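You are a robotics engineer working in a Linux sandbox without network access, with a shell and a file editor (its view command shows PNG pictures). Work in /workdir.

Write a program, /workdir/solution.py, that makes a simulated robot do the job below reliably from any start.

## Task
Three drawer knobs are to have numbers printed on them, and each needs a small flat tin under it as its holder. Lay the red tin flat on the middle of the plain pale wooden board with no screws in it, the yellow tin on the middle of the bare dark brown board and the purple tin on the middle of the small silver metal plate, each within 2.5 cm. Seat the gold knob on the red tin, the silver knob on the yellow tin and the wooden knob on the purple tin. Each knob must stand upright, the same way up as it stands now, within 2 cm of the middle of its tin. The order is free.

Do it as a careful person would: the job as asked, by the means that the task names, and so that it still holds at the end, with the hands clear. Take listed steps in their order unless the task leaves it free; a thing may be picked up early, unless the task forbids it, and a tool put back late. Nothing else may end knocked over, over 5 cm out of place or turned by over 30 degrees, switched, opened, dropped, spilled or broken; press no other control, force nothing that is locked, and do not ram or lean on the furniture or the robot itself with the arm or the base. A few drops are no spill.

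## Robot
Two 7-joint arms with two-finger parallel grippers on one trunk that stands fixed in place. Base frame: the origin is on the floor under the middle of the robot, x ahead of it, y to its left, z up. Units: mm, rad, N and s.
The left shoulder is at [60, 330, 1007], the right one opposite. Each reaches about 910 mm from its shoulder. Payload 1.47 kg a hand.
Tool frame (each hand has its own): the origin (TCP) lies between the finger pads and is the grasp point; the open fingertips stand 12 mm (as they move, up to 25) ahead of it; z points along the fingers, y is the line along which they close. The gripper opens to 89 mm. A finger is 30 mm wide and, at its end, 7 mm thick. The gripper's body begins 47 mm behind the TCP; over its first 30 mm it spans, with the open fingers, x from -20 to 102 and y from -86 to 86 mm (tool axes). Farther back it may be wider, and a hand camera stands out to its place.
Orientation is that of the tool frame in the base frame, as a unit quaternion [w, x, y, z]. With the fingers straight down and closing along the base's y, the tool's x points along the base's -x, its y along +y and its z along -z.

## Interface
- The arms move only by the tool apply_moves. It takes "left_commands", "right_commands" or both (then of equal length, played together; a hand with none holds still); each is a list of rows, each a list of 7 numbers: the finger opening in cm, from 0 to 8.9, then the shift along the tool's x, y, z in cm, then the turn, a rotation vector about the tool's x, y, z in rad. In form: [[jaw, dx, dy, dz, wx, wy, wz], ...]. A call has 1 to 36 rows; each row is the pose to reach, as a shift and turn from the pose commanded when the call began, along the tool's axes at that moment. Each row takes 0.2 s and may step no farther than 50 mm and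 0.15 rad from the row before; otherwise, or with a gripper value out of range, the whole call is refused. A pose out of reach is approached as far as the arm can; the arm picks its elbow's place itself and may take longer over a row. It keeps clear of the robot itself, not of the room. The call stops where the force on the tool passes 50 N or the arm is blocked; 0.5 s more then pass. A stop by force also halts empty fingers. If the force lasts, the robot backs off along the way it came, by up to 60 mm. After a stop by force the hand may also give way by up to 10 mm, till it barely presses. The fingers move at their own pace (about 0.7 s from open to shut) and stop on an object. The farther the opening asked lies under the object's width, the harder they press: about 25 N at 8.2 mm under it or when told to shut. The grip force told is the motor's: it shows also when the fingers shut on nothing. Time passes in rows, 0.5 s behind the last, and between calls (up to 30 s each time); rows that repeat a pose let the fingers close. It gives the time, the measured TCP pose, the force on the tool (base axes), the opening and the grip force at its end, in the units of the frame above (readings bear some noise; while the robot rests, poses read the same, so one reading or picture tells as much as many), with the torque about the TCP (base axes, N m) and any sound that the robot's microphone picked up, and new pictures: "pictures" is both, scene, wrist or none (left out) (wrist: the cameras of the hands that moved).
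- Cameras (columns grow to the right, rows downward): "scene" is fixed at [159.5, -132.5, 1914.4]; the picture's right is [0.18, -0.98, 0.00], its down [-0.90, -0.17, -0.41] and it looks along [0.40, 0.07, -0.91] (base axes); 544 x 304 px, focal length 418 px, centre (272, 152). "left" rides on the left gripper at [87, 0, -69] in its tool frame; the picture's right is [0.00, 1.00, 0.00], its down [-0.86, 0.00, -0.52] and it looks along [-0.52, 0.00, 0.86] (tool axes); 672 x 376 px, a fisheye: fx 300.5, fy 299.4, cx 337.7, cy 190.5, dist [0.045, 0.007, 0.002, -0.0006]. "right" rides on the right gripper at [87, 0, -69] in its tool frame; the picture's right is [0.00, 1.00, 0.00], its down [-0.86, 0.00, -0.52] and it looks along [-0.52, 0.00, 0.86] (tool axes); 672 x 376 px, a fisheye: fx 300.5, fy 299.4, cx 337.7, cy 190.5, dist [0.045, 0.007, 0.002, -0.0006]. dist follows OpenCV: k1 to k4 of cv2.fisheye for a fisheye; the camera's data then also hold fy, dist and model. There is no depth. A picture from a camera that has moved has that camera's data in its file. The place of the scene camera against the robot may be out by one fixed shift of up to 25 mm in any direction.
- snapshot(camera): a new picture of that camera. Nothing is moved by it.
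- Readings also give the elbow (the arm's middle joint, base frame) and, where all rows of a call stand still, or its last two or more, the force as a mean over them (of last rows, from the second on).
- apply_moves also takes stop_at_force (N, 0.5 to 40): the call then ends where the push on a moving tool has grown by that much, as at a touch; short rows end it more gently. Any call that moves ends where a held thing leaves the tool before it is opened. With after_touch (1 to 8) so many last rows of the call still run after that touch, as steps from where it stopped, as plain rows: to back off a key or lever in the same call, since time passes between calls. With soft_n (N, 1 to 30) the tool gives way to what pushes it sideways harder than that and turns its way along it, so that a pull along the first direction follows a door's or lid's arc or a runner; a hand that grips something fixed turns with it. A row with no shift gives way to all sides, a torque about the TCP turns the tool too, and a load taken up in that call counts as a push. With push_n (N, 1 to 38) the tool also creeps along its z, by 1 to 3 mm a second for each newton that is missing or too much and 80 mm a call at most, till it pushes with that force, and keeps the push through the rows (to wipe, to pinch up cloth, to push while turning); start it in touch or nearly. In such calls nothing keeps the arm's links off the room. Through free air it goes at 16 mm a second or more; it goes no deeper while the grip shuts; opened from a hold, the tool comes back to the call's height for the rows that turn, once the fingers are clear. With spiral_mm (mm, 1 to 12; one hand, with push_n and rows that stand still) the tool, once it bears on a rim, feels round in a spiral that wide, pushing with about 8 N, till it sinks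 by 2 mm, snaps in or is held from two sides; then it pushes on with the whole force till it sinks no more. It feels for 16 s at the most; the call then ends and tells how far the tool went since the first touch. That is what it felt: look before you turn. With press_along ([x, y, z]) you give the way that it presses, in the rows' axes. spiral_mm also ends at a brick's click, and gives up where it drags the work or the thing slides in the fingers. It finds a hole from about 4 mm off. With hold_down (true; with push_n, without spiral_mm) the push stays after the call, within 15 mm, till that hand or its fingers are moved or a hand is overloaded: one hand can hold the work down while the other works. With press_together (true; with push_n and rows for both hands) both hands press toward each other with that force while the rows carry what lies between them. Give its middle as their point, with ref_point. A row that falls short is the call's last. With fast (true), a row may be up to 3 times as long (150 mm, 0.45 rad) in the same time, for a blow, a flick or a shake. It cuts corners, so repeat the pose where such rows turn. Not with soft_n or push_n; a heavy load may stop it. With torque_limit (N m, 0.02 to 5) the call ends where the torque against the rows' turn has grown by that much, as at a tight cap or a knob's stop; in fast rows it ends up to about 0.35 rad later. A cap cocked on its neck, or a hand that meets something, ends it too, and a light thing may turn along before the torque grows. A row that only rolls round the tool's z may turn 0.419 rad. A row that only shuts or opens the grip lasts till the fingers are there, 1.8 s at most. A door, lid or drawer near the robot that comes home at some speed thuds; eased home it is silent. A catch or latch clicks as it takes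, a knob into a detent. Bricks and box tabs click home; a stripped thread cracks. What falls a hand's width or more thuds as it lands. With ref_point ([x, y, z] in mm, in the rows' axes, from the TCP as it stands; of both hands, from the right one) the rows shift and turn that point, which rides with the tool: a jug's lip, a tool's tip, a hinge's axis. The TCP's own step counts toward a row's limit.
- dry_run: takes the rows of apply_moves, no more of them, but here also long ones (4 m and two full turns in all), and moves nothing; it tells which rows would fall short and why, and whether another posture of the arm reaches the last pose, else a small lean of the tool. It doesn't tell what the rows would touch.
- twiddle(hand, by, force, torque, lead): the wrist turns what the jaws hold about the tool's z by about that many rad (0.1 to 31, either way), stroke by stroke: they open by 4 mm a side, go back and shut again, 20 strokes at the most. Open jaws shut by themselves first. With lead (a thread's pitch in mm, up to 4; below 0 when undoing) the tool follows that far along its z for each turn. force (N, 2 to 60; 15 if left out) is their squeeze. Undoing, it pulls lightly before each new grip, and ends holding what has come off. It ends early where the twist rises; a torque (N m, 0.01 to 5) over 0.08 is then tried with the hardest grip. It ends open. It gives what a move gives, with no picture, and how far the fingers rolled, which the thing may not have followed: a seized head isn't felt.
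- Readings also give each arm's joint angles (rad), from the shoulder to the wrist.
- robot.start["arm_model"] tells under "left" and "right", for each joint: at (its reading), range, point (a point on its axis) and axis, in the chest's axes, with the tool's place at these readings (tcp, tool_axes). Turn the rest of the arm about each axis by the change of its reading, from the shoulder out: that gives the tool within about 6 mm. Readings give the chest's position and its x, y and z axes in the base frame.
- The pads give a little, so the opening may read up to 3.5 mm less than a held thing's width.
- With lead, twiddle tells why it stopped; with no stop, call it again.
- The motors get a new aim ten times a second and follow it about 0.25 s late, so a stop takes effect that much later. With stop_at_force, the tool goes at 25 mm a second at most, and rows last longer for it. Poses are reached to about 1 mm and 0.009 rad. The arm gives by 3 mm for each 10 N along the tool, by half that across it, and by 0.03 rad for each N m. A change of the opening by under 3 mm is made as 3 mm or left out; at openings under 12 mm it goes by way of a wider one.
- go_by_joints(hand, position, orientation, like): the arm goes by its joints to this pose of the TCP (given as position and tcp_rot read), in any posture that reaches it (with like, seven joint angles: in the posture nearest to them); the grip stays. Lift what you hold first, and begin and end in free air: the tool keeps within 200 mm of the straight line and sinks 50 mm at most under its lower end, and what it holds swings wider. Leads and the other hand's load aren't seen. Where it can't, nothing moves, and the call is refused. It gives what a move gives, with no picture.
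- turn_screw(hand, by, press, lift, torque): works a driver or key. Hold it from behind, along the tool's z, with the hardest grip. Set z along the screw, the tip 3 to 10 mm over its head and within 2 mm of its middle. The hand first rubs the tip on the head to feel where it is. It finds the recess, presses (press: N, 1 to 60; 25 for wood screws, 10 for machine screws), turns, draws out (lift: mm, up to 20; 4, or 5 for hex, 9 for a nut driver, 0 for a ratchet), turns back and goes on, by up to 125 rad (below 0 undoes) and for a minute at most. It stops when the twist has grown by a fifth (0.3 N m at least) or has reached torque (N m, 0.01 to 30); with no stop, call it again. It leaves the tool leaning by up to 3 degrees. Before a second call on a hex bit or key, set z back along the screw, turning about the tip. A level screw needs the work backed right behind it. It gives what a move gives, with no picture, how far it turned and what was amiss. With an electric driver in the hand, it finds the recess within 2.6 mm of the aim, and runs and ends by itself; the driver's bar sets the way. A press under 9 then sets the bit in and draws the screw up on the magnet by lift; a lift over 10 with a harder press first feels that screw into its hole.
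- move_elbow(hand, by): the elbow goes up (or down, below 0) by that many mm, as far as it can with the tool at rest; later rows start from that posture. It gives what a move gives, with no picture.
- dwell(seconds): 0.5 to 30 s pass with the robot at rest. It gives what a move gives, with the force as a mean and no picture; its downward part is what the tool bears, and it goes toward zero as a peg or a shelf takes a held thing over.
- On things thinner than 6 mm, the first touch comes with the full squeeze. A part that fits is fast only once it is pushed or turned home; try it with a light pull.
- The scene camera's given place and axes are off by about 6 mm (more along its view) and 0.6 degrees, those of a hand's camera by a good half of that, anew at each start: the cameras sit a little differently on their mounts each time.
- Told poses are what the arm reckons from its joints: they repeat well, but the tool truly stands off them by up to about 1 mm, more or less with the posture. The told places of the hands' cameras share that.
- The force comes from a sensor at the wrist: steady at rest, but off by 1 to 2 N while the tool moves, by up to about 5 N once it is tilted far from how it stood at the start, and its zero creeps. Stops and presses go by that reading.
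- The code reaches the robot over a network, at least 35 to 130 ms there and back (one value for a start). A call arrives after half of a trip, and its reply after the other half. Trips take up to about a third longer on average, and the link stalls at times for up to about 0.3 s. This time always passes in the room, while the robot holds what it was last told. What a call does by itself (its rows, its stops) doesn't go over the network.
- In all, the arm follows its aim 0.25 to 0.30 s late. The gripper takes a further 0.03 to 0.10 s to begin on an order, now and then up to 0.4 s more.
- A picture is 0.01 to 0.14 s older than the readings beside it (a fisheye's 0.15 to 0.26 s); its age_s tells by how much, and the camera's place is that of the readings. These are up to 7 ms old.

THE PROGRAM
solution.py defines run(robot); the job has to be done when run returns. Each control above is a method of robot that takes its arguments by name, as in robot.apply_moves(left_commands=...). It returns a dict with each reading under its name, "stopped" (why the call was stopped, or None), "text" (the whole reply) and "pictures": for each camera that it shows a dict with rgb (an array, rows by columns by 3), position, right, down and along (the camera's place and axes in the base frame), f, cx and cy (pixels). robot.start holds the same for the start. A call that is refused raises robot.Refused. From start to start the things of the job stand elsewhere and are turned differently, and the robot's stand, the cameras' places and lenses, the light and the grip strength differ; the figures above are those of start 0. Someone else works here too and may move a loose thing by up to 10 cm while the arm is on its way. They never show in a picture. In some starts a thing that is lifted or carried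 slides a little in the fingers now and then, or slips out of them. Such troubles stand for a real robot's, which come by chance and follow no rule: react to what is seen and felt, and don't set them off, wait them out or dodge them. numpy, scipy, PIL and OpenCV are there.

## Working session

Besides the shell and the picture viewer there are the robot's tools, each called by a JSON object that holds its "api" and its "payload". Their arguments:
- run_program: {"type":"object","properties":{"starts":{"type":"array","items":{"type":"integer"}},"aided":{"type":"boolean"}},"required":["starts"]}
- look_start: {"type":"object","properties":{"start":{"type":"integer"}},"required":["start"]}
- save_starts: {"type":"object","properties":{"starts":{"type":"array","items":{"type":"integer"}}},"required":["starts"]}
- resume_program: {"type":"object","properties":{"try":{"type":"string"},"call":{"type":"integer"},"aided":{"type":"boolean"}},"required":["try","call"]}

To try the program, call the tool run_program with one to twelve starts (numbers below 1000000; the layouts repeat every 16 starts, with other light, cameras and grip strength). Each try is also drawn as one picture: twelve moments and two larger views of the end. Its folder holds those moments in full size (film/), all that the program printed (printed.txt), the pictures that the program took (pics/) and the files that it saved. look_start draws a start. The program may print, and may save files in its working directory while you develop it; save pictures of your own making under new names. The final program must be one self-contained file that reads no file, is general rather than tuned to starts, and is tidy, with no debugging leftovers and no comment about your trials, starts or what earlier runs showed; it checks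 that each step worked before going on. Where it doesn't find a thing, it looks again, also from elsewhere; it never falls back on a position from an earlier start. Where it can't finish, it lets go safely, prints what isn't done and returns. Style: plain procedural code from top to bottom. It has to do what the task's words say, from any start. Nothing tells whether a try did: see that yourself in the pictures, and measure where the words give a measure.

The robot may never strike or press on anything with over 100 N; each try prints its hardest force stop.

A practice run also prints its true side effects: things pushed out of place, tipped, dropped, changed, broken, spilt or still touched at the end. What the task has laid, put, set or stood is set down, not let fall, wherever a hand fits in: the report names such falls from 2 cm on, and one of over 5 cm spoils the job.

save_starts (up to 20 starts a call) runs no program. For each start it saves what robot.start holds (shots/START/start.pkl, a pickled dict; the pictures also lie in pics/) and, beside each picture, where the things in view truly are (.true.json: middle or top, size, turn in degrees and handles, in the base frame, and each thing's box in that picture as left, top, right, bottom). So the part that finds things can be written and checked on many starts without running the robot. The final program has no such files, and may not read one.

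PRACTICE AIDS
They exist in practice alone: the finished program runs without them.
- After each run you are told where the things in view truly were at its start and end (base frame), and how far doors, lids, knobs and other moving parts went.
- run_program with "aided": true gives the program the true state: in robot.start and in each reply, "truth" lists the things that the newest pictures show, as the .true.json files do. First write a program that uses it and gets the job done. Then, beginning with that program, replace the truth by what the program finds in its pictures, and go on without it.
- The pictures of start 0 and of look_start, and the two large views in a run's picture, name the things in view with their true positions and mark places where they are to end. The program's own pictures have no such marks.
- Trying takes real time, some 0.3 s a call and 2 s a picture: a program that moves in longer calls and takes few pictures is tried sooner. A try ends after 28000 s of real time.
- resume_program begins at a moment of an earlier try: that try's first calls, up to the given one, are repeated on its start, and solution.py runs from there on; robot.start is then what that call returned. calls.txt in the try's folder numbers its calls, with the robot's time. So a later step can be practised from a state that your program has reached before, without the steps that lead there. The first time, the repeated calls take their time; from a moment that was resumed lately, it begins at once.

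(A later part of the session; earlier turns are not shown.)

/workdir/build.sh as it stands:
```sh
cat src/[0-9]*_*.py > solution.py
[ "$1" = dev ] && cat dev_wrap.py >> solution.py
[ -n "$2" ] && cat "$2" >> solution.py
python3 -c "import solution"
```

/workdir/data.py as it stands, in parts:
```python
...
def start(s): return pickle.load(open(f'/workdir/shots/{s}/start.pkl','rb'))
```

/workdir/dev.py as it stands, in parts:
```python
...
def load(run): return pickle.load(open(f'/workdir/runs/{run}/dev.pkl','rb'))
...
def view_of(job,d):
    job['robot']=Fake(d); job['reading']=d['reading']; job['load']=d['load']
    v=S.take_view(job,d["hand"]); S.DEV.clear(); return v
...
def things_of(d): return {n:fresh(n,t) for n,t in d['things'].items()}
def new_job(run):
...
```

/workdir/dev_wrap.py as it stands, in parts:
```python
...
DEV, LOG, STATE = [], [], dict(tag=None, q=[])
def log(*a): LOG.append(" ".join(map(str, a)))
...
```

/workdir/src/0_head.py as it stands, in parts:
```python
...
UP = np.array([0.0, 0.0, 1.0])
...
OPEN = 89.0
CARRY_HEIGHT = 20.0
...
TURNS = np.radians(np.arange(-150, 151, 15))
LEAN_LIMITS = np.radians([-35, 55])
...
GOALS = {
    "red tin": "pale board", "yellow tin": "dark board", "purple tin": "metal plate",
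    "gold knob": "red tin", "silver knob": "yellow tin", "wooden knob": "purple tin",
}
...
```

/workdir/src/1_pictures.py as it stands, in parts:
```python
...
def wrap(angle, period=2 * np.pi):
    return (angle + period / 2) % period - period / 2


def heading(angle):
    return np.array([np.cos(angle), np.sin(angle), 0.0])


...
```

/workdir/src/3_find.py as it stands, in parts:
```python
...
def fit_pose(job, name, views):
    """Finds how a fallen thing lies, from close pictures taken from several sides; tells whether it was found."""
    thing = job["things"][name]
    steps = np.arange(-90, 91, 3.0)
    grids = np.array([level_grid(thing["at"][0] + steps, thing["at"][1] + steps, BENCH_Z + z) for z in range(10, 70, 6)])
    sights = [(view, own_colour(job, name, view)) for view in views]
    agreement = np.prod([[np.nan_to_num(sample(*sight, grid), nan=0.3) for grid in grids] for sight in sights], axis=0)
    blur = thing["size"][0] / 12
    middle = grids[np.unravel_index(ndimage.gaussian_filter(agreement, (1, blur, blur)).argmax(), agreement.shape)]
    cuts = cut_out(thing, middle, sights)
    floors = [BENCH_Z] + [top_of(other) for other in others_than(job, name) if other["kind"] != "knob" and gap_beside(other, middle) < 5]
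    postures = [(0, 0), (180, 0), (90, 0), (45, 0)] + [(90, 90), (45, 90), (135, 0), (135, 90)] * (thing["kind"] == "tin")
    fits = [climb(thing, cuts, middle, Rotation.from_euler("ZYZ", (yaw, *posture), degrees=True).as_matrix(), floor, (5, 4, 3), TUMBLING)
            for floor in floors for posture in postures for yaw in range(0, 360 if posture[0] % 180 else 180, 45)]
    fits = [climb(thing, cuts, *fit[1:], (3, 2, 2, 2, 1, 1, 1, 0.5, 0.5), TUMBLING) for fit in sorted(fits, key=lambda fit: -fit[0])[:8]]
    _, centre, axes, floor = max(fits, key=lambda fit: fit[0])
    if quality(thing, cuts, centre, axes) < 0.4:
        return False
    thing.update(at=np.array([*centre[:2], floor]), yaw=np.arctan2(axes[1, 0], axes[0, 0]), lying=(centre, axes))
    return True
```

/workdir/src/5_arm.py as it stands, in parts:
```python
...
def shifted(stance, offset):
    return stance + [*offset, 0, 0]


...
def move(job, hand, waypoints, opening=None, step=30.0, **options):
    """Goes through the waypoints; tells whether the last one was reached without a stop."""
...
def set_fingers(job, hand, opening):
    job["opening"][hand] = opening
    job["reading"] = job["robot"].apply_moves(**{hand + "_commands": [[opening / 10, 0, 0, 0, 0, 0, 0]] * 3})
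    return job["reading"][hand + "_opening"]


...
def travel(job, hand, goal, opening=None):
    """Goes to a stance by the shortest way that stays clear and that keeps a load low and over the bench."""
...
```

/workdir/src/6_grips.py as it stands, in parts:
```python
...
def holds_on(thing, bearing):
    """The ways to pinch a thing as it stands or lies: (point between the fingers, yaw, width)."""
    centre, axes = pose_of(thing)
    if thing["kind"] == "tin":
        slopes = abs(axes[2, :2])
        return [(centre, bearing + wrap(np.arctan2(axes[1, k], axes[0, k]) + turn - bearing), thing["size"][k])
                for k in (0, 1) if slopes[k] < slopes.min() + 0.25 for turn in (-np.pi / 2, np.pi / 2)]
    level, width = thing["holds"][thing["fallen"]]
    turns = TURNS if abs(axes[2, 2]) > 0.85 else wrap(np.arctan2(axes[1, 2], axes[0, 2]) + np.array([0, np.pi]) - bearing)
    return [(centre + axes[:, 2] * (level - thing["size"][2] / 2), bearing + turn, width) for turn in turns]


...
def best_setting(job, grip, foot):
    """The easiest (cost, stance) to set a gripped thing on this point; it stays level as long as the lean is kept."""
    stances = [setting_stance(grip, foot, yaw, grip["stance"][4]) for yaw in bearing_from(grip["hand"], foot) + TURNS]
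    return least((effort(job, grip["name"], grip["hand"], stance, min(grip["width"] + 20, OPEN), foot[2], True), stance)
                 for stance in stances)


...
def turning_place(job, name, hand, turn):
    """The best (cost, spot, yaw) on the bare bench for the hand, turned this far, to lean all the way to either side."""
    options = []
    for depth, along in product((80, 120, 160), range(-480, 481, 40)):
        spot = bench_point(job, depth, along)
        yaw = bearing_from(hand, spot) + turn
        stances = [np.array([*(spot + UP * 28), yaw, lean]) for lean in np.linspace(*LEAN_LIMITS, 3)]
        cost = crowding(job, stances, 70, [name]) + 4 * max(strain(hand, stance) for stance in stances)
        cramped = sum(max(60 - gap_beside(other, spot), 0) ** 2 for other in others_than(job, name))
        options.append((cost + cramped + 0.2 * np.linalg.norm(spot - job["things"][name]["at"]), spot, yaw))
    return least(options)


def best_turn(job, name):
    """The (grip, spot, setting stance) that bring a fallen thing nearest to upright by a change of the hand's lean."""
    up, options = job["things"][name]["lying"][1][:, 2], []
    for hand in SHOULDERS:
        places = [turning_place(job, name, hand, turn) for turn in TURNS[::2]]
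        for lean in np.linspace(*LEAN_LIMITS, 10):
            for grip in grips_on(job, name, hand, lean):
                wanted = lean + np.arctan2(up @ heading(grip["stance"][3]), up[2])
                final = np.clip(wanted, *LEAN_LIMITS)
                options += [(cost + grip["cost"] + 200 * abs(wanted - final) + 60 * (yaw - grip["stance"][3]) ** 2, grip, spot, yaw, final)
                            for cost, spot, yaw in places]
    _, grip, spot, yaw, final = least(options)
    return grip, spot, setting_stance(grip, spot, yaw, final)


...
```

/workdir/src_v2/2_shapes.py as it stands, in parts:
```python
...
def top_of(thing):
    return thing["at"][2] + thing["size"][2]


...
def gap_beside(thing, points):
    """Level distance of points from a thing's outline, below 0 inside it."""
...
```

View /workdir/v/t.png

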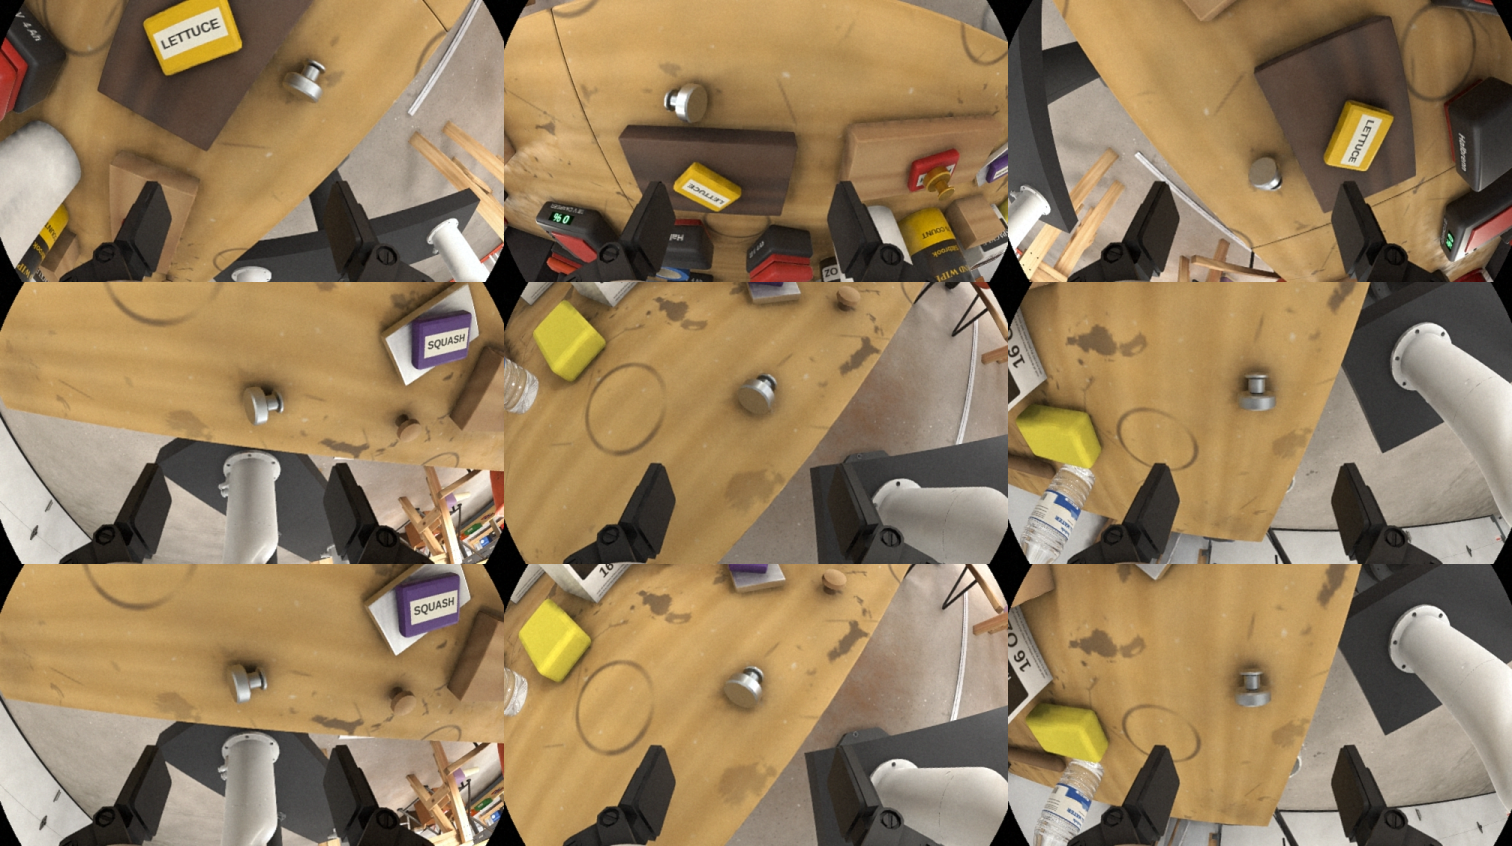

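```bash
cd /workdir && python3 - <<'EOF'
from dev import *
D=load('015_start203'); job=new_job('015_start203'); [view_of(job,d) for d in D[:7]]
A=[d for d in D if d['tag'][0]=='around'][3:6]; V=[view_of(job,d) for d in A]; job['things']=things_of(A[0])
co=S.cut_out
def spy(th,m,s): print('searched at',m,'depth behind edge',m@S.heading(job['inward'])-job['edge']); return co(th,m,s)
S.cut_out=spy; S.fit_pose(job,'silver knob',V)
EOF
python3 - <<'EOF'
def sub(path, a, b):
    s=open(path).read(); assert s.count(a)==1,(path,a,s.count(a)); open(path,'w').write(s.replace(a,b))
sub('/workdir/src/3_find.py','''    blur = thing["size"][0] / 12
    middle = grids[np.unravel_index(ndimage.gaussian_filter(agreement, (1, blur, blur)).argmax(), agreement.shape)]
''','''    spot, surround = (ndimage.gaussian_filter(agreement, (1, blur, blur)) for blur in thing["size"][0] / np.array([12, 5]))
    middle = grids[np.unravel_index(((spot - surround) * (grids @ heading(job["inward"]) > job["edge"])).argmax(), spot.shape)]
''')
f='/workdir/src/6_grips.py'
sub(f,'''    turns = TURNS if abs(axes[2, 2]) > 0.85 else wrap(np.arctan2(axes[1, 2], axes[0, 2]) + np.array([0, np.pi]) - bearing)
    return [(centre + axes[:, 2] * (level - thing["size"][2] / 2), bearing + turn, width) for turn in turns]
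''','''    point = centre + axes[:, 2] * (level - thing["size"][2] / 2)
    if abs(axes[2, 2]) > 0.85:
        return [(point, bearing + turn, width) for turn in TURNS]
    yaws = bearing + wrap(np.arctan2(axes[1, 2], axes[0, 2]) + np.arange(4) * np.pi / 2 - bearing)
    return [(point, yaw, width) for yaw in yaws[::2]] + [(centre, yaw, thing["size"][2] + 6) for yaw in yaws[1::2]]
''')
sub(f,'''                wanted = lean + np.arctan2(up @ heading(grip["stance"][3]), up[2])
                final = np.clip(wanted, *LEAN_LIMITS)
                options += [(cost + grip["cost"] + 200 * abs(wanted - final) + 60 * (yaw - grip["stance"][3]) ** 2, grip, spot, yaw, final)
''','''                ahead = up @ heading(grip["stance"][3])
                final = np.clip(lean + np.arctan2(ahead, up[2]), *LEAN_LIMITS)
                tilt = np.arccos(min(ahead * np.sin(final - lean) + up[2] * np.cos(final - lean), 1.0))
                options += [(cost + grip["cost"] + 200 * tilt + 60 * (yaw - grip["stance"][3]) ** 2, grip, spot, yaw, final)
''')
sub(f,'product((80, 120, 160), range(-480, 481, 40))','product((80, 120, 160, 200), range(-480, 481, 40))')
sub(f,'''options.append((cost + cramped + 0.2 * np.linalg.norm(spot - job["things"][name]["at"]), spot, yaw))''','''options.append((cost + cramped + 0.2 * np.linalg.norm(spot - job["things"][name]["at"]) - 0.4 * depth, spot, yaw))''')
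EOF
sh build.sh dev; python3 test_pose.py 015_start203 012_start65 1 3 6 9 10; (python3 test_pose.py 010_ 012_start66 > v/m0.txt & python3 test_pose.py 014_ 015_start201 > v/m1.txt; wait); cat v/m0.txt v/m1.txt | awk '{print $1,$3,$4,$(NF-5),$(NF-3),$(NF-1)}' | paste - - - -;  python3 test_pose.py 015_start203 012_start65 1 3 6 9 10 >/dev/null
```

```text
searched at [144.20310217 468.61435714 944.        ] depth behind edge -36.672618895780374
0 012_start65 red tin err [-0.1 -0.4  1.1] tilt 3 true 0 q 0.87  1.5s
1 012_start65 gold knob err [ 0.1 -1.5 -0.4] tilt 106 true 108 q 0.61  1.2s
2 012_start65 gold knob err [-0.5  0.   0.7] tilt 1 true 0 q 0.93  0.8s
3 012_start65 silver knob err [-0.1  0.7 -0.1] tilt 110 true 108 q 0.63  1.2s
4 012_start65 silver knob err [-0.4 -0.8  0.4] tilt 113 true 108 q 0.63  1.2s
5 012_start65 silver knob err [-1.  -0.7  0.4] tilt 114 true 108 q 0.61  1.3s
6 012_start65 silver knob err [-2.3 -0.9 -0.6] tilt 92 true 90 q 0.59  1.3s
7 012_start65 silver knob err [-0.9 -1.  -0.5] tilt 90 true 90 q 0.60  1.2s
8 012_start65 silver knob err [-1.  -0.5  0.8] tilt 1 true 0 q 0.88  0.8s
9 015_start203 silver knob err [ 4.  -4.5  1.4] tilt 90 true 111 q 0.47  0.8s
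10 015_start203 silver knob err [ 1.2 -2.4 -0.5] tilt 109 true 111 q 0.48  0.8s
11 015_start203 silver knob err [ 2.5 -3.5 -0.1] tilt 104 true 111 q 0.51  0.8s
12 015_start203 silver knob err [ 4.  -4.5  0.3] tilt 100 true 111 q 0.51  0.7s
0 gold knob 3 0 0.95	1 gold knob 87 90 0.89	2 gold knob 176 180 0.95	3 silver knob 2 0 0.86
4 wooden knob 0 0 0.70	5 wooden knob 71 69 0.70	6 wooden knob 69 69 0.73	7 purple tin 1 0 0.84
8 gold knob 3 0 0.90	9 gold knob 94 90 0.87	10 gold knob 93 90 0.87	11 silver knob 3 0 0.92
12 wooden knob 2 0 0.81	13 wooden knob 72 69 0.78	14 wooden knob 175 180 0.81	15 purple tin 0 0 0.85
16 purple tin 91 90 0.79	17 purple tin 180 180 0.89	18 red tin 89 90 0.74	19 red tin 3 0 0.81
20 gold knob 0 0 0.00	21 gold knob 2 0 0.91	0 purple tin 0 0 0.84	1 wooden knob 63 69 0.63
2 wooden knob 75 69 0.52	3 wooden knob 79 69 0.54	4 wooden knob 10 0 0.69	5 silver knob 4 0 0.90
6 wooden knob 66 69 0.74	7 wooden knob 72 70 0.70	8 wooden knob 22 0 0.76	9 yellow tin 90 90 0.90
10 yellow tin 2 0 0.92	11 purple tin 0 0 0.83	12 purple tin 0 0 0.83	13 purple tin 1 0 0.81
14 wooden knob 0 69 0.17	15 purple tin 5 0 0.85	16 silver knob 0 0 -0.01	17 wooden knob 0 69 0.25
18 wooden knob 68 69 0.75	19 wooden knob 2 0 0.73	20 red tin 1 0 0.84	21 yellow tin 1 0 0.82
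22 yellow tin 1 0 0.87	23 yellow tin 0 0 0.81	24 gold knob 0 0 0.89	25 silver knob 3 0 0.85
```

View /workdir/v/t.png

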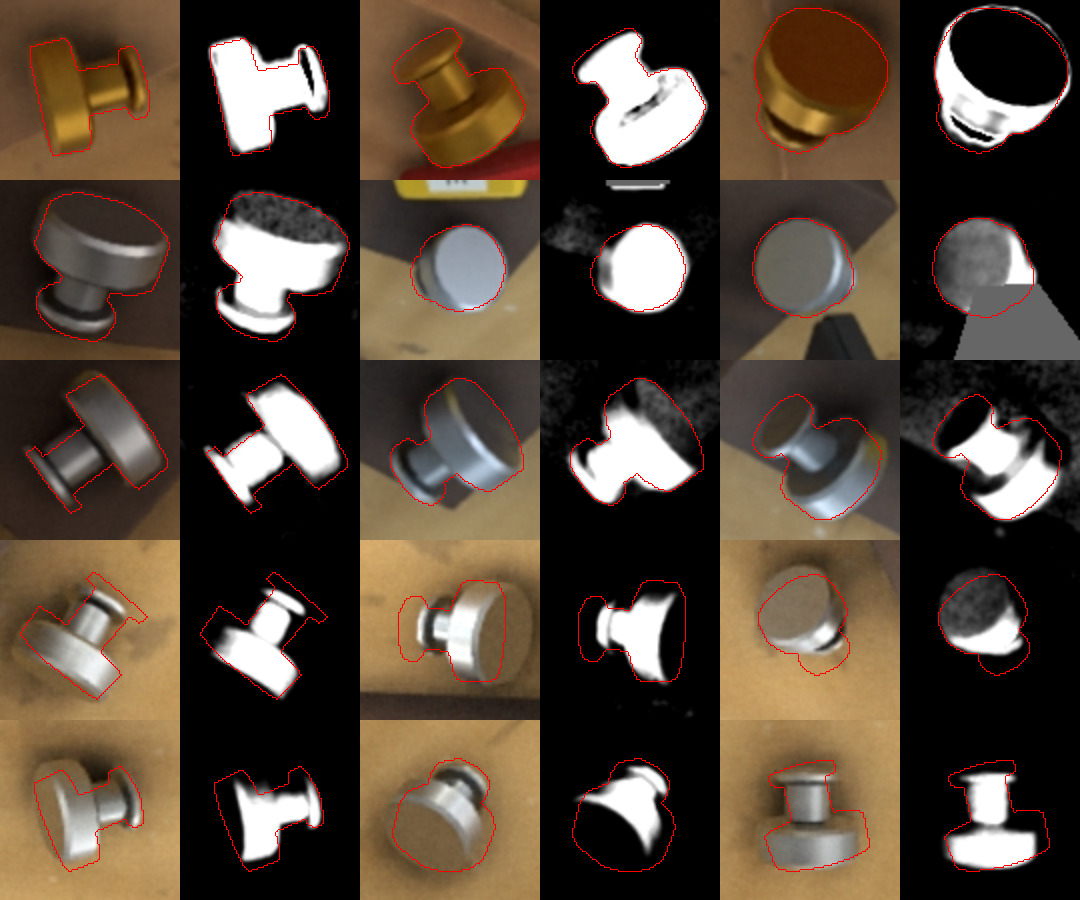

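```bash
cd /workdir && sed -i 's/if quality(thing, cuts, centre, axes) < 0.4:/if quality(thing, cuts, centre, axes) < 0.33:/' src/3_find.py && cat > exp_edge.py <<'EOF'


# dev only: lets each thing go over its board's edge, to practise the recovery
_place, DROPPED = place, set()
def place(job, name):
    if name in DROPPED:
        return _place(job, name)
    DROPPED.add(name)
    rng = job.setdefault("rng", np.random.default_rng(int(job["robot"].start["pictures"]["scene"]["rgb"].sum())))
    thing, support, hand = job["things"][name], job["things"][GOALS[name]], job["load"]["hand"]
    board = support if support["kind"] == "board" else job["things"][GOALS[GOALS[name]]]
    line = np.linspace(thing["at"], board["at"], 200)
    spot = line[np.argmin(abs(gap_beside(board, line) - rng.uniform(-3, 11)))].copy()
    spot[2] = top_of(support)
    stance = shifted(best_setting(job, job["load"], spot)[1], UP * CARRY_HEIGHT)
    if travel(job, hand, stance):
        set_fingers(job, hand, min(job["load"]["width"] + 12, OPEN))
        move(job, hand, [shifted(stance, UP * 30)], step=10)
        set_fingers(job, hand, 0)
    log("DROPPED", name, spot.round())
    return False

_fit_pose = fit_pose
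def fit_pose(job, name, views):
    ok = _fit_pose(job, name, views)
    label = {"wooden knob": "knob"}.get(name, "seed tin" if "tin" in name else "spare drawer knob")
    same = [t for t in job["truth"] or [] if t["name"] == label]
    if same:
        t = min(same, key=lambda t: np.linalg.norm(np.array(t["centre"][:2]) - job["things"][name]["at"][:2]))
        LOG[-1] += " | true %s %s" % (t["centre"], t["tilt"])
    return ok
EOF
cat > check.py <<'EOF'
"""unusual log lines of runs"""
import sys,glob,re
for p in sorted(glob.glob('/workdir/runs/*/log.txt')):
    run=p.split('/')[-2]
    if not any(run.startswith(a) for a in sys.argv[1:]): continue
    L=open(p).read().split('\n'); Q=[[float(x) for x in re.findall(r'-?\d\.\d+',l)] for l in L if l.startswith('survey')]
    print('==',run,'surveys',len(Q),'min q first',min(Q[0]),'last',min(Q[-1]))
    for l in L:
        if l.startswith(('plan','   set True','survey')) or l.startswith('   SHORT') and 'left the tool' in l: continue
        print(re.sub(r'stopped in row (\d+) \(\w+ hand\): the held thing left the tool.*',r'SLIP \1',l)[:170])
EOF
sh build.sh dev exp_edge.py
```

```text
(no output)
```

{"api": "run_program", "payload": {"starts": [75,76,81,83], "aided": true}}

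```text
start 75: the program ran to its end; ended at 1011 s after 508 calls; force stops 0; side effects: none; picture: runs/016_start75/film.png
truly, at the start (base frame, mm): seed tin middle [375.0, 346.0, 887.0], turned 45.0 degrees; trim board middle [533.0, 370.0, 895.0], turned 143.0 degrees; spare drawer knob middle [479.0, 242.0, 894.0], turned 48.0 degrees; seed tin middle [653.0, 78.0, 887.0], turned 172.0 degrees; walnut board middle [744.0, 212.0, 892.0], turned -47.0 degrees; spare drawer knob middle [637.0, 165.0, 894.0], turned -178.0 degrees; seed tin middle [342.0, 668.0, 887.0], turned -48.0 degrees; aluminum plate middle [404.0, 525.0, 886.0], turned 7.0 degrees; knob middle [349.0, 433.0, 893.0], turned 80.0 degrees; wipes tub cap middle [587.0, 587.0, 1103.0], turned -35.0 degrees; wood block middle [477.0, 619.0, 925.0], turned -40.0 degrees; wipes tub middle [587.0, 587.0, 975.0], turned -35.0 degrees; paper towel roll middle [668.0, 477.0, 1015.0], turned 45.0 degrees; cordless drill chuck middle [717.0, 369.0, 1107.0], turned to 0.0 degrees (shut 0.0, open 360.0); spackle box middle [467.0, 749.0, 935.0], turned -35.0 degrees; yellow sponge middle [336.0, 795.0, 900.0]
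truly, at the end (base frame, mm): seed tin middle [526.0, 373.0, 917.0], turned -70.0 degrees; trim board middle [533.0, 370.0, 895.0], turned 143.0 degrees; spare drawer knob middle [526.0, 371.0, 938.0], turned -165.0 degrees; seed tin middle [744.0, 211.0, 912.0], turned 110.0 degrees; walnut board middle [744.0, 212.0, 892.0], turned -47.0 degrees; spare drawer knob middle [744.0, 210.0, 933.0], turned 105.0 degrees; seed tin middle [375.0, 534.0, 899.0], turned -87.0 degrees; aluminum plate middle [374.0, 535.0, 886.0], turned 8.0 degrees; knob middle [375.0, 534.0, 919.0], turned 122.0 degrees; wipes tub cap middle [587.0, 587.0, 1103.0], turned -35.0 degrees; wood block middle [477.0, 619.0, 925.0], turned -40.0 degrees; wipes tub middle [587.0, 587.0, 975.0], turned -35.0 degrees; paper towel roll middle [668.0, 477.0, 1015.0], turned 45.0 degrees; cordless drill chuck middle [717.0, 369.0, 1107.0], turned to 0.0 degrees (shut 0.0, open 360.0)
truly, parts that move: cordless drill chuck turns from 0 (shut) to 360 (open) degrees: 0 at the start, 0 to 0 on the way, 0 at the end; lawn mower safety bail turns from 0 (shut) to 28 (open) degrees: -0 at the start, -0 to -0 on the way, -0 at the end; cordless drill direction switch turns from -28 (shut) to 28 (open) degrees: -28 at the start, -28 to -28 on the way, -28 at the end; cordless drill trigger slides from 0 (shut) to 8 (open) mm: -0 at the start, -0 to -0 on the way, -0 at the end; counter cupboard door turns from 0 (shut) to 105 (open) degrees: 0 at the start, 0 to 0 on the way, 0 at the end

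start 76: the program ran to its end; ended at 1160 s after 601 calls; force stops 0; side effects: my spare drawer knob tipped; my spare drawer knob on the floor; my spare drawer knob on the floor; my spare drawer knob was dropped, not set down; my spare drawer knob was dropped, not set down; picture: runs/016_start76/film.png
truly, at the start (base frame, mm): seed tin middle [501.0, -15.0, 887.0], turned 53.0 degrees; trim board middle [617.0, -16.0, 895.0], turned 86.0 degrees; spare drawer knob middle [524.0, -101.0, 894.0], turned -109.0 degrees; seed tin middle [491.0, -396.0, 887.0], turned -44.0 degrees; walnut board middle [610.0, -260.0, 892.0], turned 0.0 degrees; spare drawer knob middle [479.0, -282.0, 894.0], turned -156.0 degrees; seed tin middle [672.0, 296.0, 887.0], turned -60.0 degrees; aluminum plate middle [600.0, 170.0, 886.0], turned 0.0 degrees; knob middle [493.0, 131.0, 893.0], turned 20.0 degrees; cordless drill chuck middle [718.0, -196.0, 1107.0], turned to 0.0 degrees (shut 0.0, open 360.0); wipes tub cap middle [780.0, 50.0, 1103.0], turned -80.0 degrees; wood block middle [725.0, 150.0, 925.0], turned -85.0 degrees
truly, at the end (base frame, mm): seed tin middle [617.0, -17.0, 917.0], turned 119.0 degrees; trim board middle [617.0, -16.0, 895.0], turned 86.0 degrees; spare drawer knob middle [265.0, -465.0, 14.0], turned 37.0 degrees; seed tin middle [610.0, -261.0, 912.0], turned -128.0 degrees; walnut board middle [610.0, -260.0, 892.0], turned 0.0 degrees; seed tin middle [599.0, 171.0, 899.0], turned -106.0 degrees; aluminum plate middle [600.0, 170.0, 886.0], turned 0.0 degrees; knob middle [599.0, 169.0, 919.0], turned 109.0 degrees; cordless drill chuck middle [718.0, -196.0, 1107.0], turned to 0.0 degrees (shut 0.0, open 360.0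); deck screw middle [550.0, -720.0, 981.0], slid to 0.0 (shut 0.0, open 27.0)
truly, parts that move: cordless drill chuck turns from 0 (shut) to 360 (open) degrees: 0 at the start, 0 to 0 on the way, 0 at the end; deck screw slides from 0 (shut) to 27 (open) mm: 0 at the start, 0 to 0 on the way, 0 at the end; cordless drill trigger slides from 0 (shut) to 8 (open) mm: -0 at the start, -0 to -0 on the way, -0 at the end; cordless drill direction switch turns from -28 (shut) to 28 (open) degrees: -28 at the start, -28 to -28 on the way, -28 at the end; lawn mower safety bail turns from 0 (shut) to 28 (open) degrees: -0 at the start, -0 to -0 on the way, -0 at the end
Not done: the gold knob is not on the middle of the red tin.
Not done: the silver knob is not on the middle of the yellow tin.

start 81: the program ran to its end; ended at 982 s after 450 calls; force stops 0; side effects: none; picture: runs/016_start81/film.png
truly, at the start (base frame, mm): seed tin middle [535.0, -63.0, 887.0], turned -98.0 degrees; trim board middle [652.0, 46.0, 895.0], turned 89.0 degrees; spare drawer knob middle [543.0, -185.0, 894.0], turned 131.0 degrees; seed tin middle [533.0, -445.0, 887.0], turned 36.0 degrees; walnut board middle [655.0, -299.0, 892.0], turned -87.0 degrees; spare drawer knob middle [509.0, -287.0, 894.0], turned -54.0 degrees; seed tin middle [600.0, 216.0, 887.0], turned -24.0 degrees; aluminum plate middle [583.0, 352.0, 886.0], turned 171.0 degrees; knob middle [507.0, 67.0, 893.0], turned -161.0 degrees; cordless drill chuck middle [768.0, -246.0, 1107.0], turned to 0.0 degrees (shut 0.0, open 360.0)
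truly, at the end (base frame, mm): seed tin middle [652.0, 44.0, 917.0], turned -11.0 degrees; trim board middle [652.0, 46.0, 895.0], turned 89.0 degrees; spare drawer knob middle [652.0, 44.0, 938.0], turned 159.0 degrees; seed tin middle [656.0, -300.0, 912.0], turned -118.0 degrees; walnut board middle [656.0, -299.0, 892.0], turned -87.0 degrees; spare drawer knob middle [656.0, -299.0, 933.0], turned -145.0 degrees; seed tin middle [583.0, 353.0, 899.0], turned -117.0 degrees; aluminum plate middle [583.0, 352.0, 886.0], turned 171.0 degrees; knob middle [585.0, 353.0, 919.0], turned 164.0 degrees
truly, parts that move: cordless drill chuck turns from 0 (shut) to 360 (open) degrees: 0 at the start, 0 to 0 on the way, 0 at the end; lawn mower safety bail turns from 0 (shut) to 28 (open) degrees: -0 at the start, -0 to -0 on the way, -0 at the end; cordless drill direction switch turns from -28 (shut) to 28 (open) degrees: -28 at the start, -28 to -28 on the way, -28 at the end; deck screw slides from 0 (shut) to 27 (open) mm: 0 at the start, 0 to 0 on the way, 0 at the end; cordless drill trigger slides from 0 (shut) to 8 (open) mm: -0 at the start, -0 to -0 on the way, -0 at the end

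start 83: the program ran to its end; ended at 966 s after 472 calls; force stops 0; side effects: none; picture: runs/016_start83/film.png
truly, at the start (base frame, mm): seed tin middle [460.0, 30.0, 887.0], turned 0.0 degrees; trim board middle [593.0, -10.0, 895.0], turned 0.0 degrees; spare drawer knob middle [549.0, -112.0, 894.0], turned -38.0 degrees; seed tin middle [460.0, -298.0, 887.0], turned -147.0 degrees; walnut board middle [600.0, -294.0, 892.0], turned 88.0 degrees; spare drawer knob middle [616.0, -148.0, 894.0], turned 19.0 degrees; seed tin middle [636.0, 295.0, 887.0], turned 41.0 degrees; aluminum plate middle [601.0, 145.0, 886.0], turned -73.0 degrees; knob middle [480.0, 194.0, 893.0], turned 15.0 degrees; cordless drill chuck middle [718.0, -196.0, 1107.0], turned to 0.0 degrees (shut 0.0, open 360.0); paper towel roll middle [760.0, -85.0, 1015.0], turned 0.0 degrees; wood block middle [725.0, 150.0, 925.0], turned -85.0 degrees; wipes tub cap middle [780.0, 50.0, 1103.0], turned -80.0 degrees
truly, at the end (base frame, mm): seed tin middle [591.0, -11.0, 917.0], turned 57.0 degrees; trim board middle [593.0, -10.0, 895.0], turned 0.0 degrees; spare drawer knob middle [592.0, -11.0, 938.0], turned 121.0 degrees; seed tin middle [598.0, -294.0, 912.0], turned -139.0 degrees; walnut board middle [600.0, -294.0, 892.0], turned 88.0 degrees; spare drawer knob middle [599.0, -294.0, 933.0], turned 161.0 degrees; seed tin middle [597.0, 151.0, 899.0], turned 102.0 degrees; aluminum plate middle [598.0, 150.0, 886.0], turned -83.0 degrees; knob middle [595.0, 151.0, 919.0], turned 47.0 degrees; cordless drill chuck middle [718.0, -196.0, 1107.0], turned to 0.0 degrees (shut 0.0, open 360.0); deck screw middle [550.0, -720.0, 981.0], slid to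 0.0 (shut 0.0, open 27.0)
truly, parts that move: cordless drill chuck turns from 0 (shut) to 360 (open) degrees: 0 at the start, 0 to 0 on the way, 0 at the end; deck screw slides from 0 (shut) to 27 (open) mm: 0 at the start, 0 to 0 on the way, 0 at the end; cordless drill trigger slides from 0 (shut) to 8 (open) mm: -0 at the start, -0 to -0 on the way, -0 at the end; cordless drill direction switch turns from -28 (shut) to 28 (open) degrees: -28 at the start, -28 to -28 on the way, -28 at the end; lawn mower safety bail turns from 0 (shut) to 28 (open) degrees: -0 at the start, -0 to -0 on the way, -0 at the end
```

```bash
cd /workdir
python3 check.py 016_ | grep -v "FAILED.*'place'\|UNTANGLE"
```

```text
== 016_start75 surveys 10 min q first 0.74 last 0.65
DROPPED red tin [447. 355. 910.]
   POSE red tin True q 0.89 [437. 309. 887.] tilt 180 | true [437.0, 311.0, 887.0] 180
   TURN left 44 [-114.  -35.  -67.   55.] [258. 598. 880.]
   POSE red tin True q 0.77 [257. 597. 903.] tilt 88 | true [258.0, 598.0, 903.0] 90
   TURN left 23 [-67. -35. -67.  53.] [258. 598. 880.]
   POSE red tin True q 0.85 [256. 599. 887.] tilt 0 | true [256.0, 600.0, 887.0] 0
DROPPED yellow tin [704. 153. 905.]
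   POSE yellow tin True q 0.86 [683. 136. 899.] tilt 23 | true [683.0, 138.0, 900.0] 23
   TURN left 399 [ 74.  15. 120.  -8.] [230. 626. 880.]
   POSE yellow tin True q 0.88 [229. 627. 887.] tilt 0 | true [229.0, 628.0, 887.0] 0
DROPPED purple tin [389. 560. 892.]
   POSE purple tin True q 0.87 [386. 576. 894.] tilt 18 | true [385.0, 577.0, 894.0] 12
   TURN left 168 [ 72.  25. 136.  43.] [315. 598. 880.]
   FAILED purple tin ('turn', 'purple tin') None [64.1, 88.8]
   LOCATE ('survey', None) metal plate True q 0.86 need 0.35 moved 16 [404. 525. 880.] [389. 530. 880.]
   POSE purple tin True q 0.87 [388. 581. 894.] tilt 17 | true [387.0, 582.0, 894.0] 13
   TURN left 166 [-101.  -15.  -67.  -32.] [258. 598. 880.]
   FAILED purple tin ('turn', 'purple tin') None [64.1, 88.8]
   LOCATE ('survey', None) metal plate True q 0.89 need 0.35 moved 14 [389. 530. 880.] [375. 535. 880.]
   POSE purple tin True q 0.88 [389. 588. 894.] tilt 18 | true [389.0, 589.0, 894.0] 14
   TURN left 111 [-97. -15. -67. -33.] [258. 598. 880.]
   POSE purple tin True q 0.81 [258. 599. 887.] tilt 0 | true [258.0, 599.0, 887.0] 0
DROPPED gold knob [508. 312. 924.]
   POSE gold knob True q 0.76 [464. 301. 895.] tilt 110 | true [463.0, 302.0, 895.0] 111
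   TURN left 10 [-146.  -25.  -67.   55.] [258. 598. 880.]
   POSE gold knob True q 0.94 [250. 614. 894.] tilt 0 | true [250.0, 614.0, 894.0] 0
DROPPED silver knob [679. 182. 919.]
   POSE silver knob True q 0.87 [626. 122. 895.] tilt 2 | true [626.0, 123.0, 894.0] 0
DROPPED wooden knob [365. 499. 906.]
   POSE wooden knob True q 0.66 [420. 444. 893.] tilt 65 | true [419.0, 445.0, 893.0] 69
   TURN left 21 [159. -25. 150.  40.] [230. 626. 880.]
   POSE wooden knob True q 0.78 [230. 624. 893.] tilt 0 | true [229.0, 625.0, 893.0] 0
== 016_start76 surveys 18 min q first 0.75 last 0.27
DROPPED red tin [563. -15. 910.]
   POSE red tin True q 0.72 [537.  -2. 911.] tilt 90 | true [537.0, -1.0, 911.0] 90
   TURN left 85 [-153.  -35. -131.   55.] [505. 240. 880.]
   POSE red tin True q 0.83 [504. 240. 887.] tilt 0 | true [504.0, 239.0, 887.0] 0
DROPPED yellow tin [ 557. -321.  905.]
   POSE yellow tin True q 0.92 [ 554. -399.  887.] tilt 180
   TURN right 32 [-102.  -35. -109.   55.] [ 505. -480.  880.]
   POSE yellow tin True q 0.89 [ 505. -480.  903.] tilt 91 | true [505.0, -480.0, 903.0] 90
   TURN right 9 [ 70.  55.  71. -35.] [ 505. -480.  880.]
   POSE yellow tin True q 0.90 [ 505. -481.  887.] tilt 0 | true [504.0, -482.0, 887.0] 0
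DROPPED purple tin [616. 199. 892.]
   POSE purple tin True q 0.80 [616. 206. 899.] tilt 25 | true [615.0, 206.0, 897.0] 20
   TURN left 117 [107. -25.  85.  -1.] [585. 280. 880.]
   POSE purple tin True q 0.82 [585. 282. 888.] tilt 1 | true [586.0, 280.0, 887.0] 0
DROPPED gold knob [555. -73. 924.]
   POSE gold knob False q -0.00 | true [479.0, -282.0, 894.0] 0
   FAILED gold knob ('around', 'gold knob') None [88.8, 88.4]
   LOCATE ('survey', None) gold knob True q 0.39 need 0.35 moved 0 None [735.  57. 880.]
   POSE gold knob False q 0.31 | true [479.0, -282.0, 894.0] 0
   FAILED gold knob ('around', 'gold knob') None [88.8, 88.4]
   LOCATE ('survey', None) gold knob True q 0.38 need 0.35 moved 0 None [736.  60. 880.]
   POSE gold knob False q 0.27 | true [479.0, -282.0, 894.0] 0
   FAILED gold knob ('around', 'gold knob') None [88.8, 88.4]
   LOCATE ('survey', None) gold knob False q 0.29 need 0.35 moved 0 None None
DROPPED silver knob [ 516. -276.  919.]
   LOCATE ('survey', None) gold knob True q 0.38 need 0.35 moved 0 None [742.  33. 880.]
   POSE gold knob False q 0.31 | true [265.0, -465.0, 14.0] 180
   FAILED gold knob ('around', 'gold knob') None [88.8, 88.8]
   LOCATE ('survey', None) gold knob False q 0.16 need 0.35 moved 0 None None
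   POSE silver knob False q 0.03 | true [265.0, -465.0, 14.0] 180
   FAILED silver knob ('around', 'silver knob') None [88.8, 88.8]
   LOCATE ('survey', None) gold knob False q 0.23 need 0.35 moved 0 None None
   LOCATE ('survey', None) silver knob False q 0.22 need 0.35 moved 0 None None
DROPPED wooden knob [546. 152. 906.]
   LOCATE ('survey', None) gold knob False q 0.30 need 0.35 moved 0 None None
   LOCATE ('survey', None) silver knob True q 0.45 need 0.35 moved 0 None [ 763. -600.  880.]
   POSE silver knob True q 0.41 [ 762. -654.  900.] tilt 71 | true [265.0, -465.0, 14.0] 180
   TURN right 12803 [ -84.    5. -106.  -35.] [ 585. -480.  880.]
   SHORT right ('turn', 'silver knob') [ 763. -663.  978.] [-84.   5.] [-6.592e+01  1.313e+01 -1.460e+00  6.000e-02  7.000e-02] None [-0.459, 1.051, 0.157, 0.436, -0.265,
   FAILED silver knob ('turn', 'silver knob') None [88.8, 50.1]
   LOCATE ('survey', None) gold knob True q 0.42 need 0.35 moved 0 None [736.  54. 880.]
   POSE gold knob False q 0.26 | true [265.0, -465.0, 14.0] 180
   FAILED gold knob ('around', 'gold knob') None [88.8, 88.8]
   LOCATE ('survey', None) gold knob False q 0.30 need 0.35 moved 0 None None
   SHORT right ('around', 'silver knob') [ 753. -641. 1004.] [125.  -8.] [-78.57  46.09  37.07  -0.41   0.08] None [-0.384, 0.918, -0.016, 0.459, -0.037, 1.735, -2.18]
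   SHORT right ('around', 'silver knob') [ 753. -641. 1004.] [125.  -8.] [-77.17  45.99  34.97  -0.4    0.08] None [-0.382, 0.939, -0.026, 0.428, -0.03, 1.744, -2.189]
   SHORT right ('around', 'silver knob') [ 751. -638. 1003.] [-55.  10.] [-75.78  42.2   34.07   2.7   -0.23] None [-0.382, 1.002, -0.035, 0.316, -0.021, 1.794, -2.149]
   POSE silver knob False q 0.30 | true [265.0, -465.0, 14.0] 180
   FAILED silver knob ('around', 'silver knob') None [88.8, 88.8]
   LOCATE ('survey', None) gold knob False q 0.22 need 0.35 moved 0 None None
   LOCATE ('survey', None) silver knob False q 0.00 need 0.35 moved 0 None None
   POSE wooden knob True q 0.55 [469. 153. 893.] tilt 63 | true [471.0, 152.0, 893.0] 69
   TURN left 4 [ -2. -15.  84.  48.] [545. 280. 880.]
   POSE wooden knob True q 0.74 [543. 280. 895.] tilt 15 | true [545.0, 279.0, 893.0] 0
   LOCATE ('survey', None) gold knob False q 0.17 need 0.35 moved 0 None None
   LOCATE ('survey', None) silver knob False q 0.00 need 0.35 moved 0 None None
   LOCATE ('survey', None) gold knob True q 0.35 need 0.35 moved 0 None [734.  54. 880.]
   LOCATE ('survey', None) silver knob False q 0.00 need 0.35 moved 0 None None
   POSE gold knob False q 0.32 | true [265.0, -465.0, 14.0] 180
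   FAILED gold knob ('around', 'gold knob') None [88.8, 88.8]
   LOCATE ('survey', None) gold knob False q 0.30 need 0.35 moved 0 None None
   LOCATE ('survey', None) silver knob False q 0.27 need 0.35 moved 0 None None
== 016_start81 surveys 8 min q first 0.72 last 0.66
DROPPED red tin [600.  -4. 910.]
   POSE red tin True q 0.65 [559.  26. 910.] tilt 90 | true [560.0, 27.0, 911.0] 90
   TURN left 27 [ 28.  45. 107. -35.] [565. 480. 880.]
   POSE red tin True q 0.85 [566. 484. 887.] tilt 0 | true [565.0, 483.0, 887.0] 0
DROPPED yellow tin [ 598. -368.  905.]
   POSE yellow tin True q 0.89 [ 578. -364.  902.] tilt 31 | true [578.0, -364.0, 901.0] 30
   TURN right 47 [   3.   -5. -102.  -35.] [ 565. -440.  880.]
   POSE yellow tin True q 0.89 [ 566. -440.  887.] tilt 1 | true [566.0, -440.0, 887.0] 0
DROPPED purple tin [590. 314. 892.]
   POSE purple tin True q 0.82 [582. 298. 893.] tilt 10 | true [581.0, 298.0, 894.0] 12
   TURN left 18 [ -86.  -25. -100.  -17.] [565. 240. 880.]
   POSE purple tin True q 0.83 [566. 240. 887.] tilt 0 | true [565.0, 240.0, 887.0] 0
DROPPED gold knob [599. -68. 924.]
   POSE gold knob True q 0.83 [ 579. -101.  896.] tilt 89 | true [578.0, -102.0, 897.0] 90
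   TURN right 20 [ 85. -25. 111.  55.] [ 605. -120.  880.]
   POSE gold knob True q 0.96 [ 605. -124.  895.] tilt 1 | true [604.0, -123.0, 894.0] 0
DROPPED silver knob [ 585. -294.  919.]
   POSE silver knob True q 0.85 [ 528. -263.  896.] tilt 5 | true [528.0, -262.0, 894.0] 0
DROPPED wooden knob [575. 314. 906.]
   POSE wooden knob True q 0.67 [570. 268. 893.] tilt 177 | true [569.0, 269.0, 893.0] 180
   TURN left 7 [-127.  -35. -130.   55.] [565. 240. 880.]
   POSE wooden knob True q 0.78 [573. 244. 892.] tilt 68 | true [572.0, 244.0, 893.0] 69
   TURN left 7 [-127.  -35. -130.   33.] [565. 240. 880.]
   POSE wooden knob True q 0.79 [566. 240. 893.] tilt 0 | true [565.0, 240.0, 893.0] 0
== 016_start83 surveys 10 min q first 0.64 last 0.62
DROPPED red tin [480.  24. 910.]
   POSE red tin True q 0.79 [446.  43. 888.] tilt 1 | true [447.0, 41.0, 887.0] 0
DROPPED yellow tin [ 535. -295.  905.]
   POSE yellow tin True q 0.88 [ 517. -300.  900.] tilt 27 | true [517.0, -300.0, 901.0] 28
   TURN left 6 [ -2.  45. -56.  18.] [515. 360. 880.]
   POSE yellow tin True q 0.87 [514. 360. 887.] tilt 1 | true [516.0, 360.0, 887.0] 0
DROPPED purple tin [611. 204. 892.]
   POSE purple tin True q 0.83 [619. 226. 888.] tilt 1 | true [620.0, 226.0, 887.0] 0
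   FAILED purple tin ('pick', 'purple tin') None [46.4, 88.7]
   POSE purple tin True q 0.83 [623. 228. 887.] tilt 1 | true [623.0, 227.0, 887.0] 0
DROPPED gold knob [567. -63. 924.]
   POSE gold knob True q 0.86 [ 516. -117.  895.] tilt 110 | true [515.0, -117.0, 895.0] 111
   TURN left 7 [ 73. -15.  89.  55.] [555. 320. 880.]
   POSE gold knob True q 0.79 [554. 312. 895.] tilt 1 | true [555.0, 311.0, 894.0] 0
DROPPED silver knob [ 611. -196.  919.]
   POSE silver knob False q 0.19 | true [658.0, -77.0, 894.0] 0
   FAILED silver knob ('around', 'silver knob') None [88.7, 88.7]
   POSE silver knob True q 0.85 [656. -77. 896.] tilt 4 | true [658.0, -77.0, 894.0] 0
DROPPED wooden knob [565. 163. 906.]
   POSE wooden knob True q 0.67 [542. 167. 893.] tilt 61 | true [542.0, 168.0, 893.0] 69
   TURN left 52 [-165.  -25. -131.   36.] [515. 240. 880.]
   POSE wooden knob True q 0.76 [512. 245. 895.] tilt 34 | true [515.0, 243.0, 893.0] 0
   TURN left 8 [142.  -5. 119. -35.] [515. 320. 880.]
   POSE wooden knob True q 0.83 [519. 310. 893.] tilt 0 | true [520.0, 310.0, 893.0] 0
```

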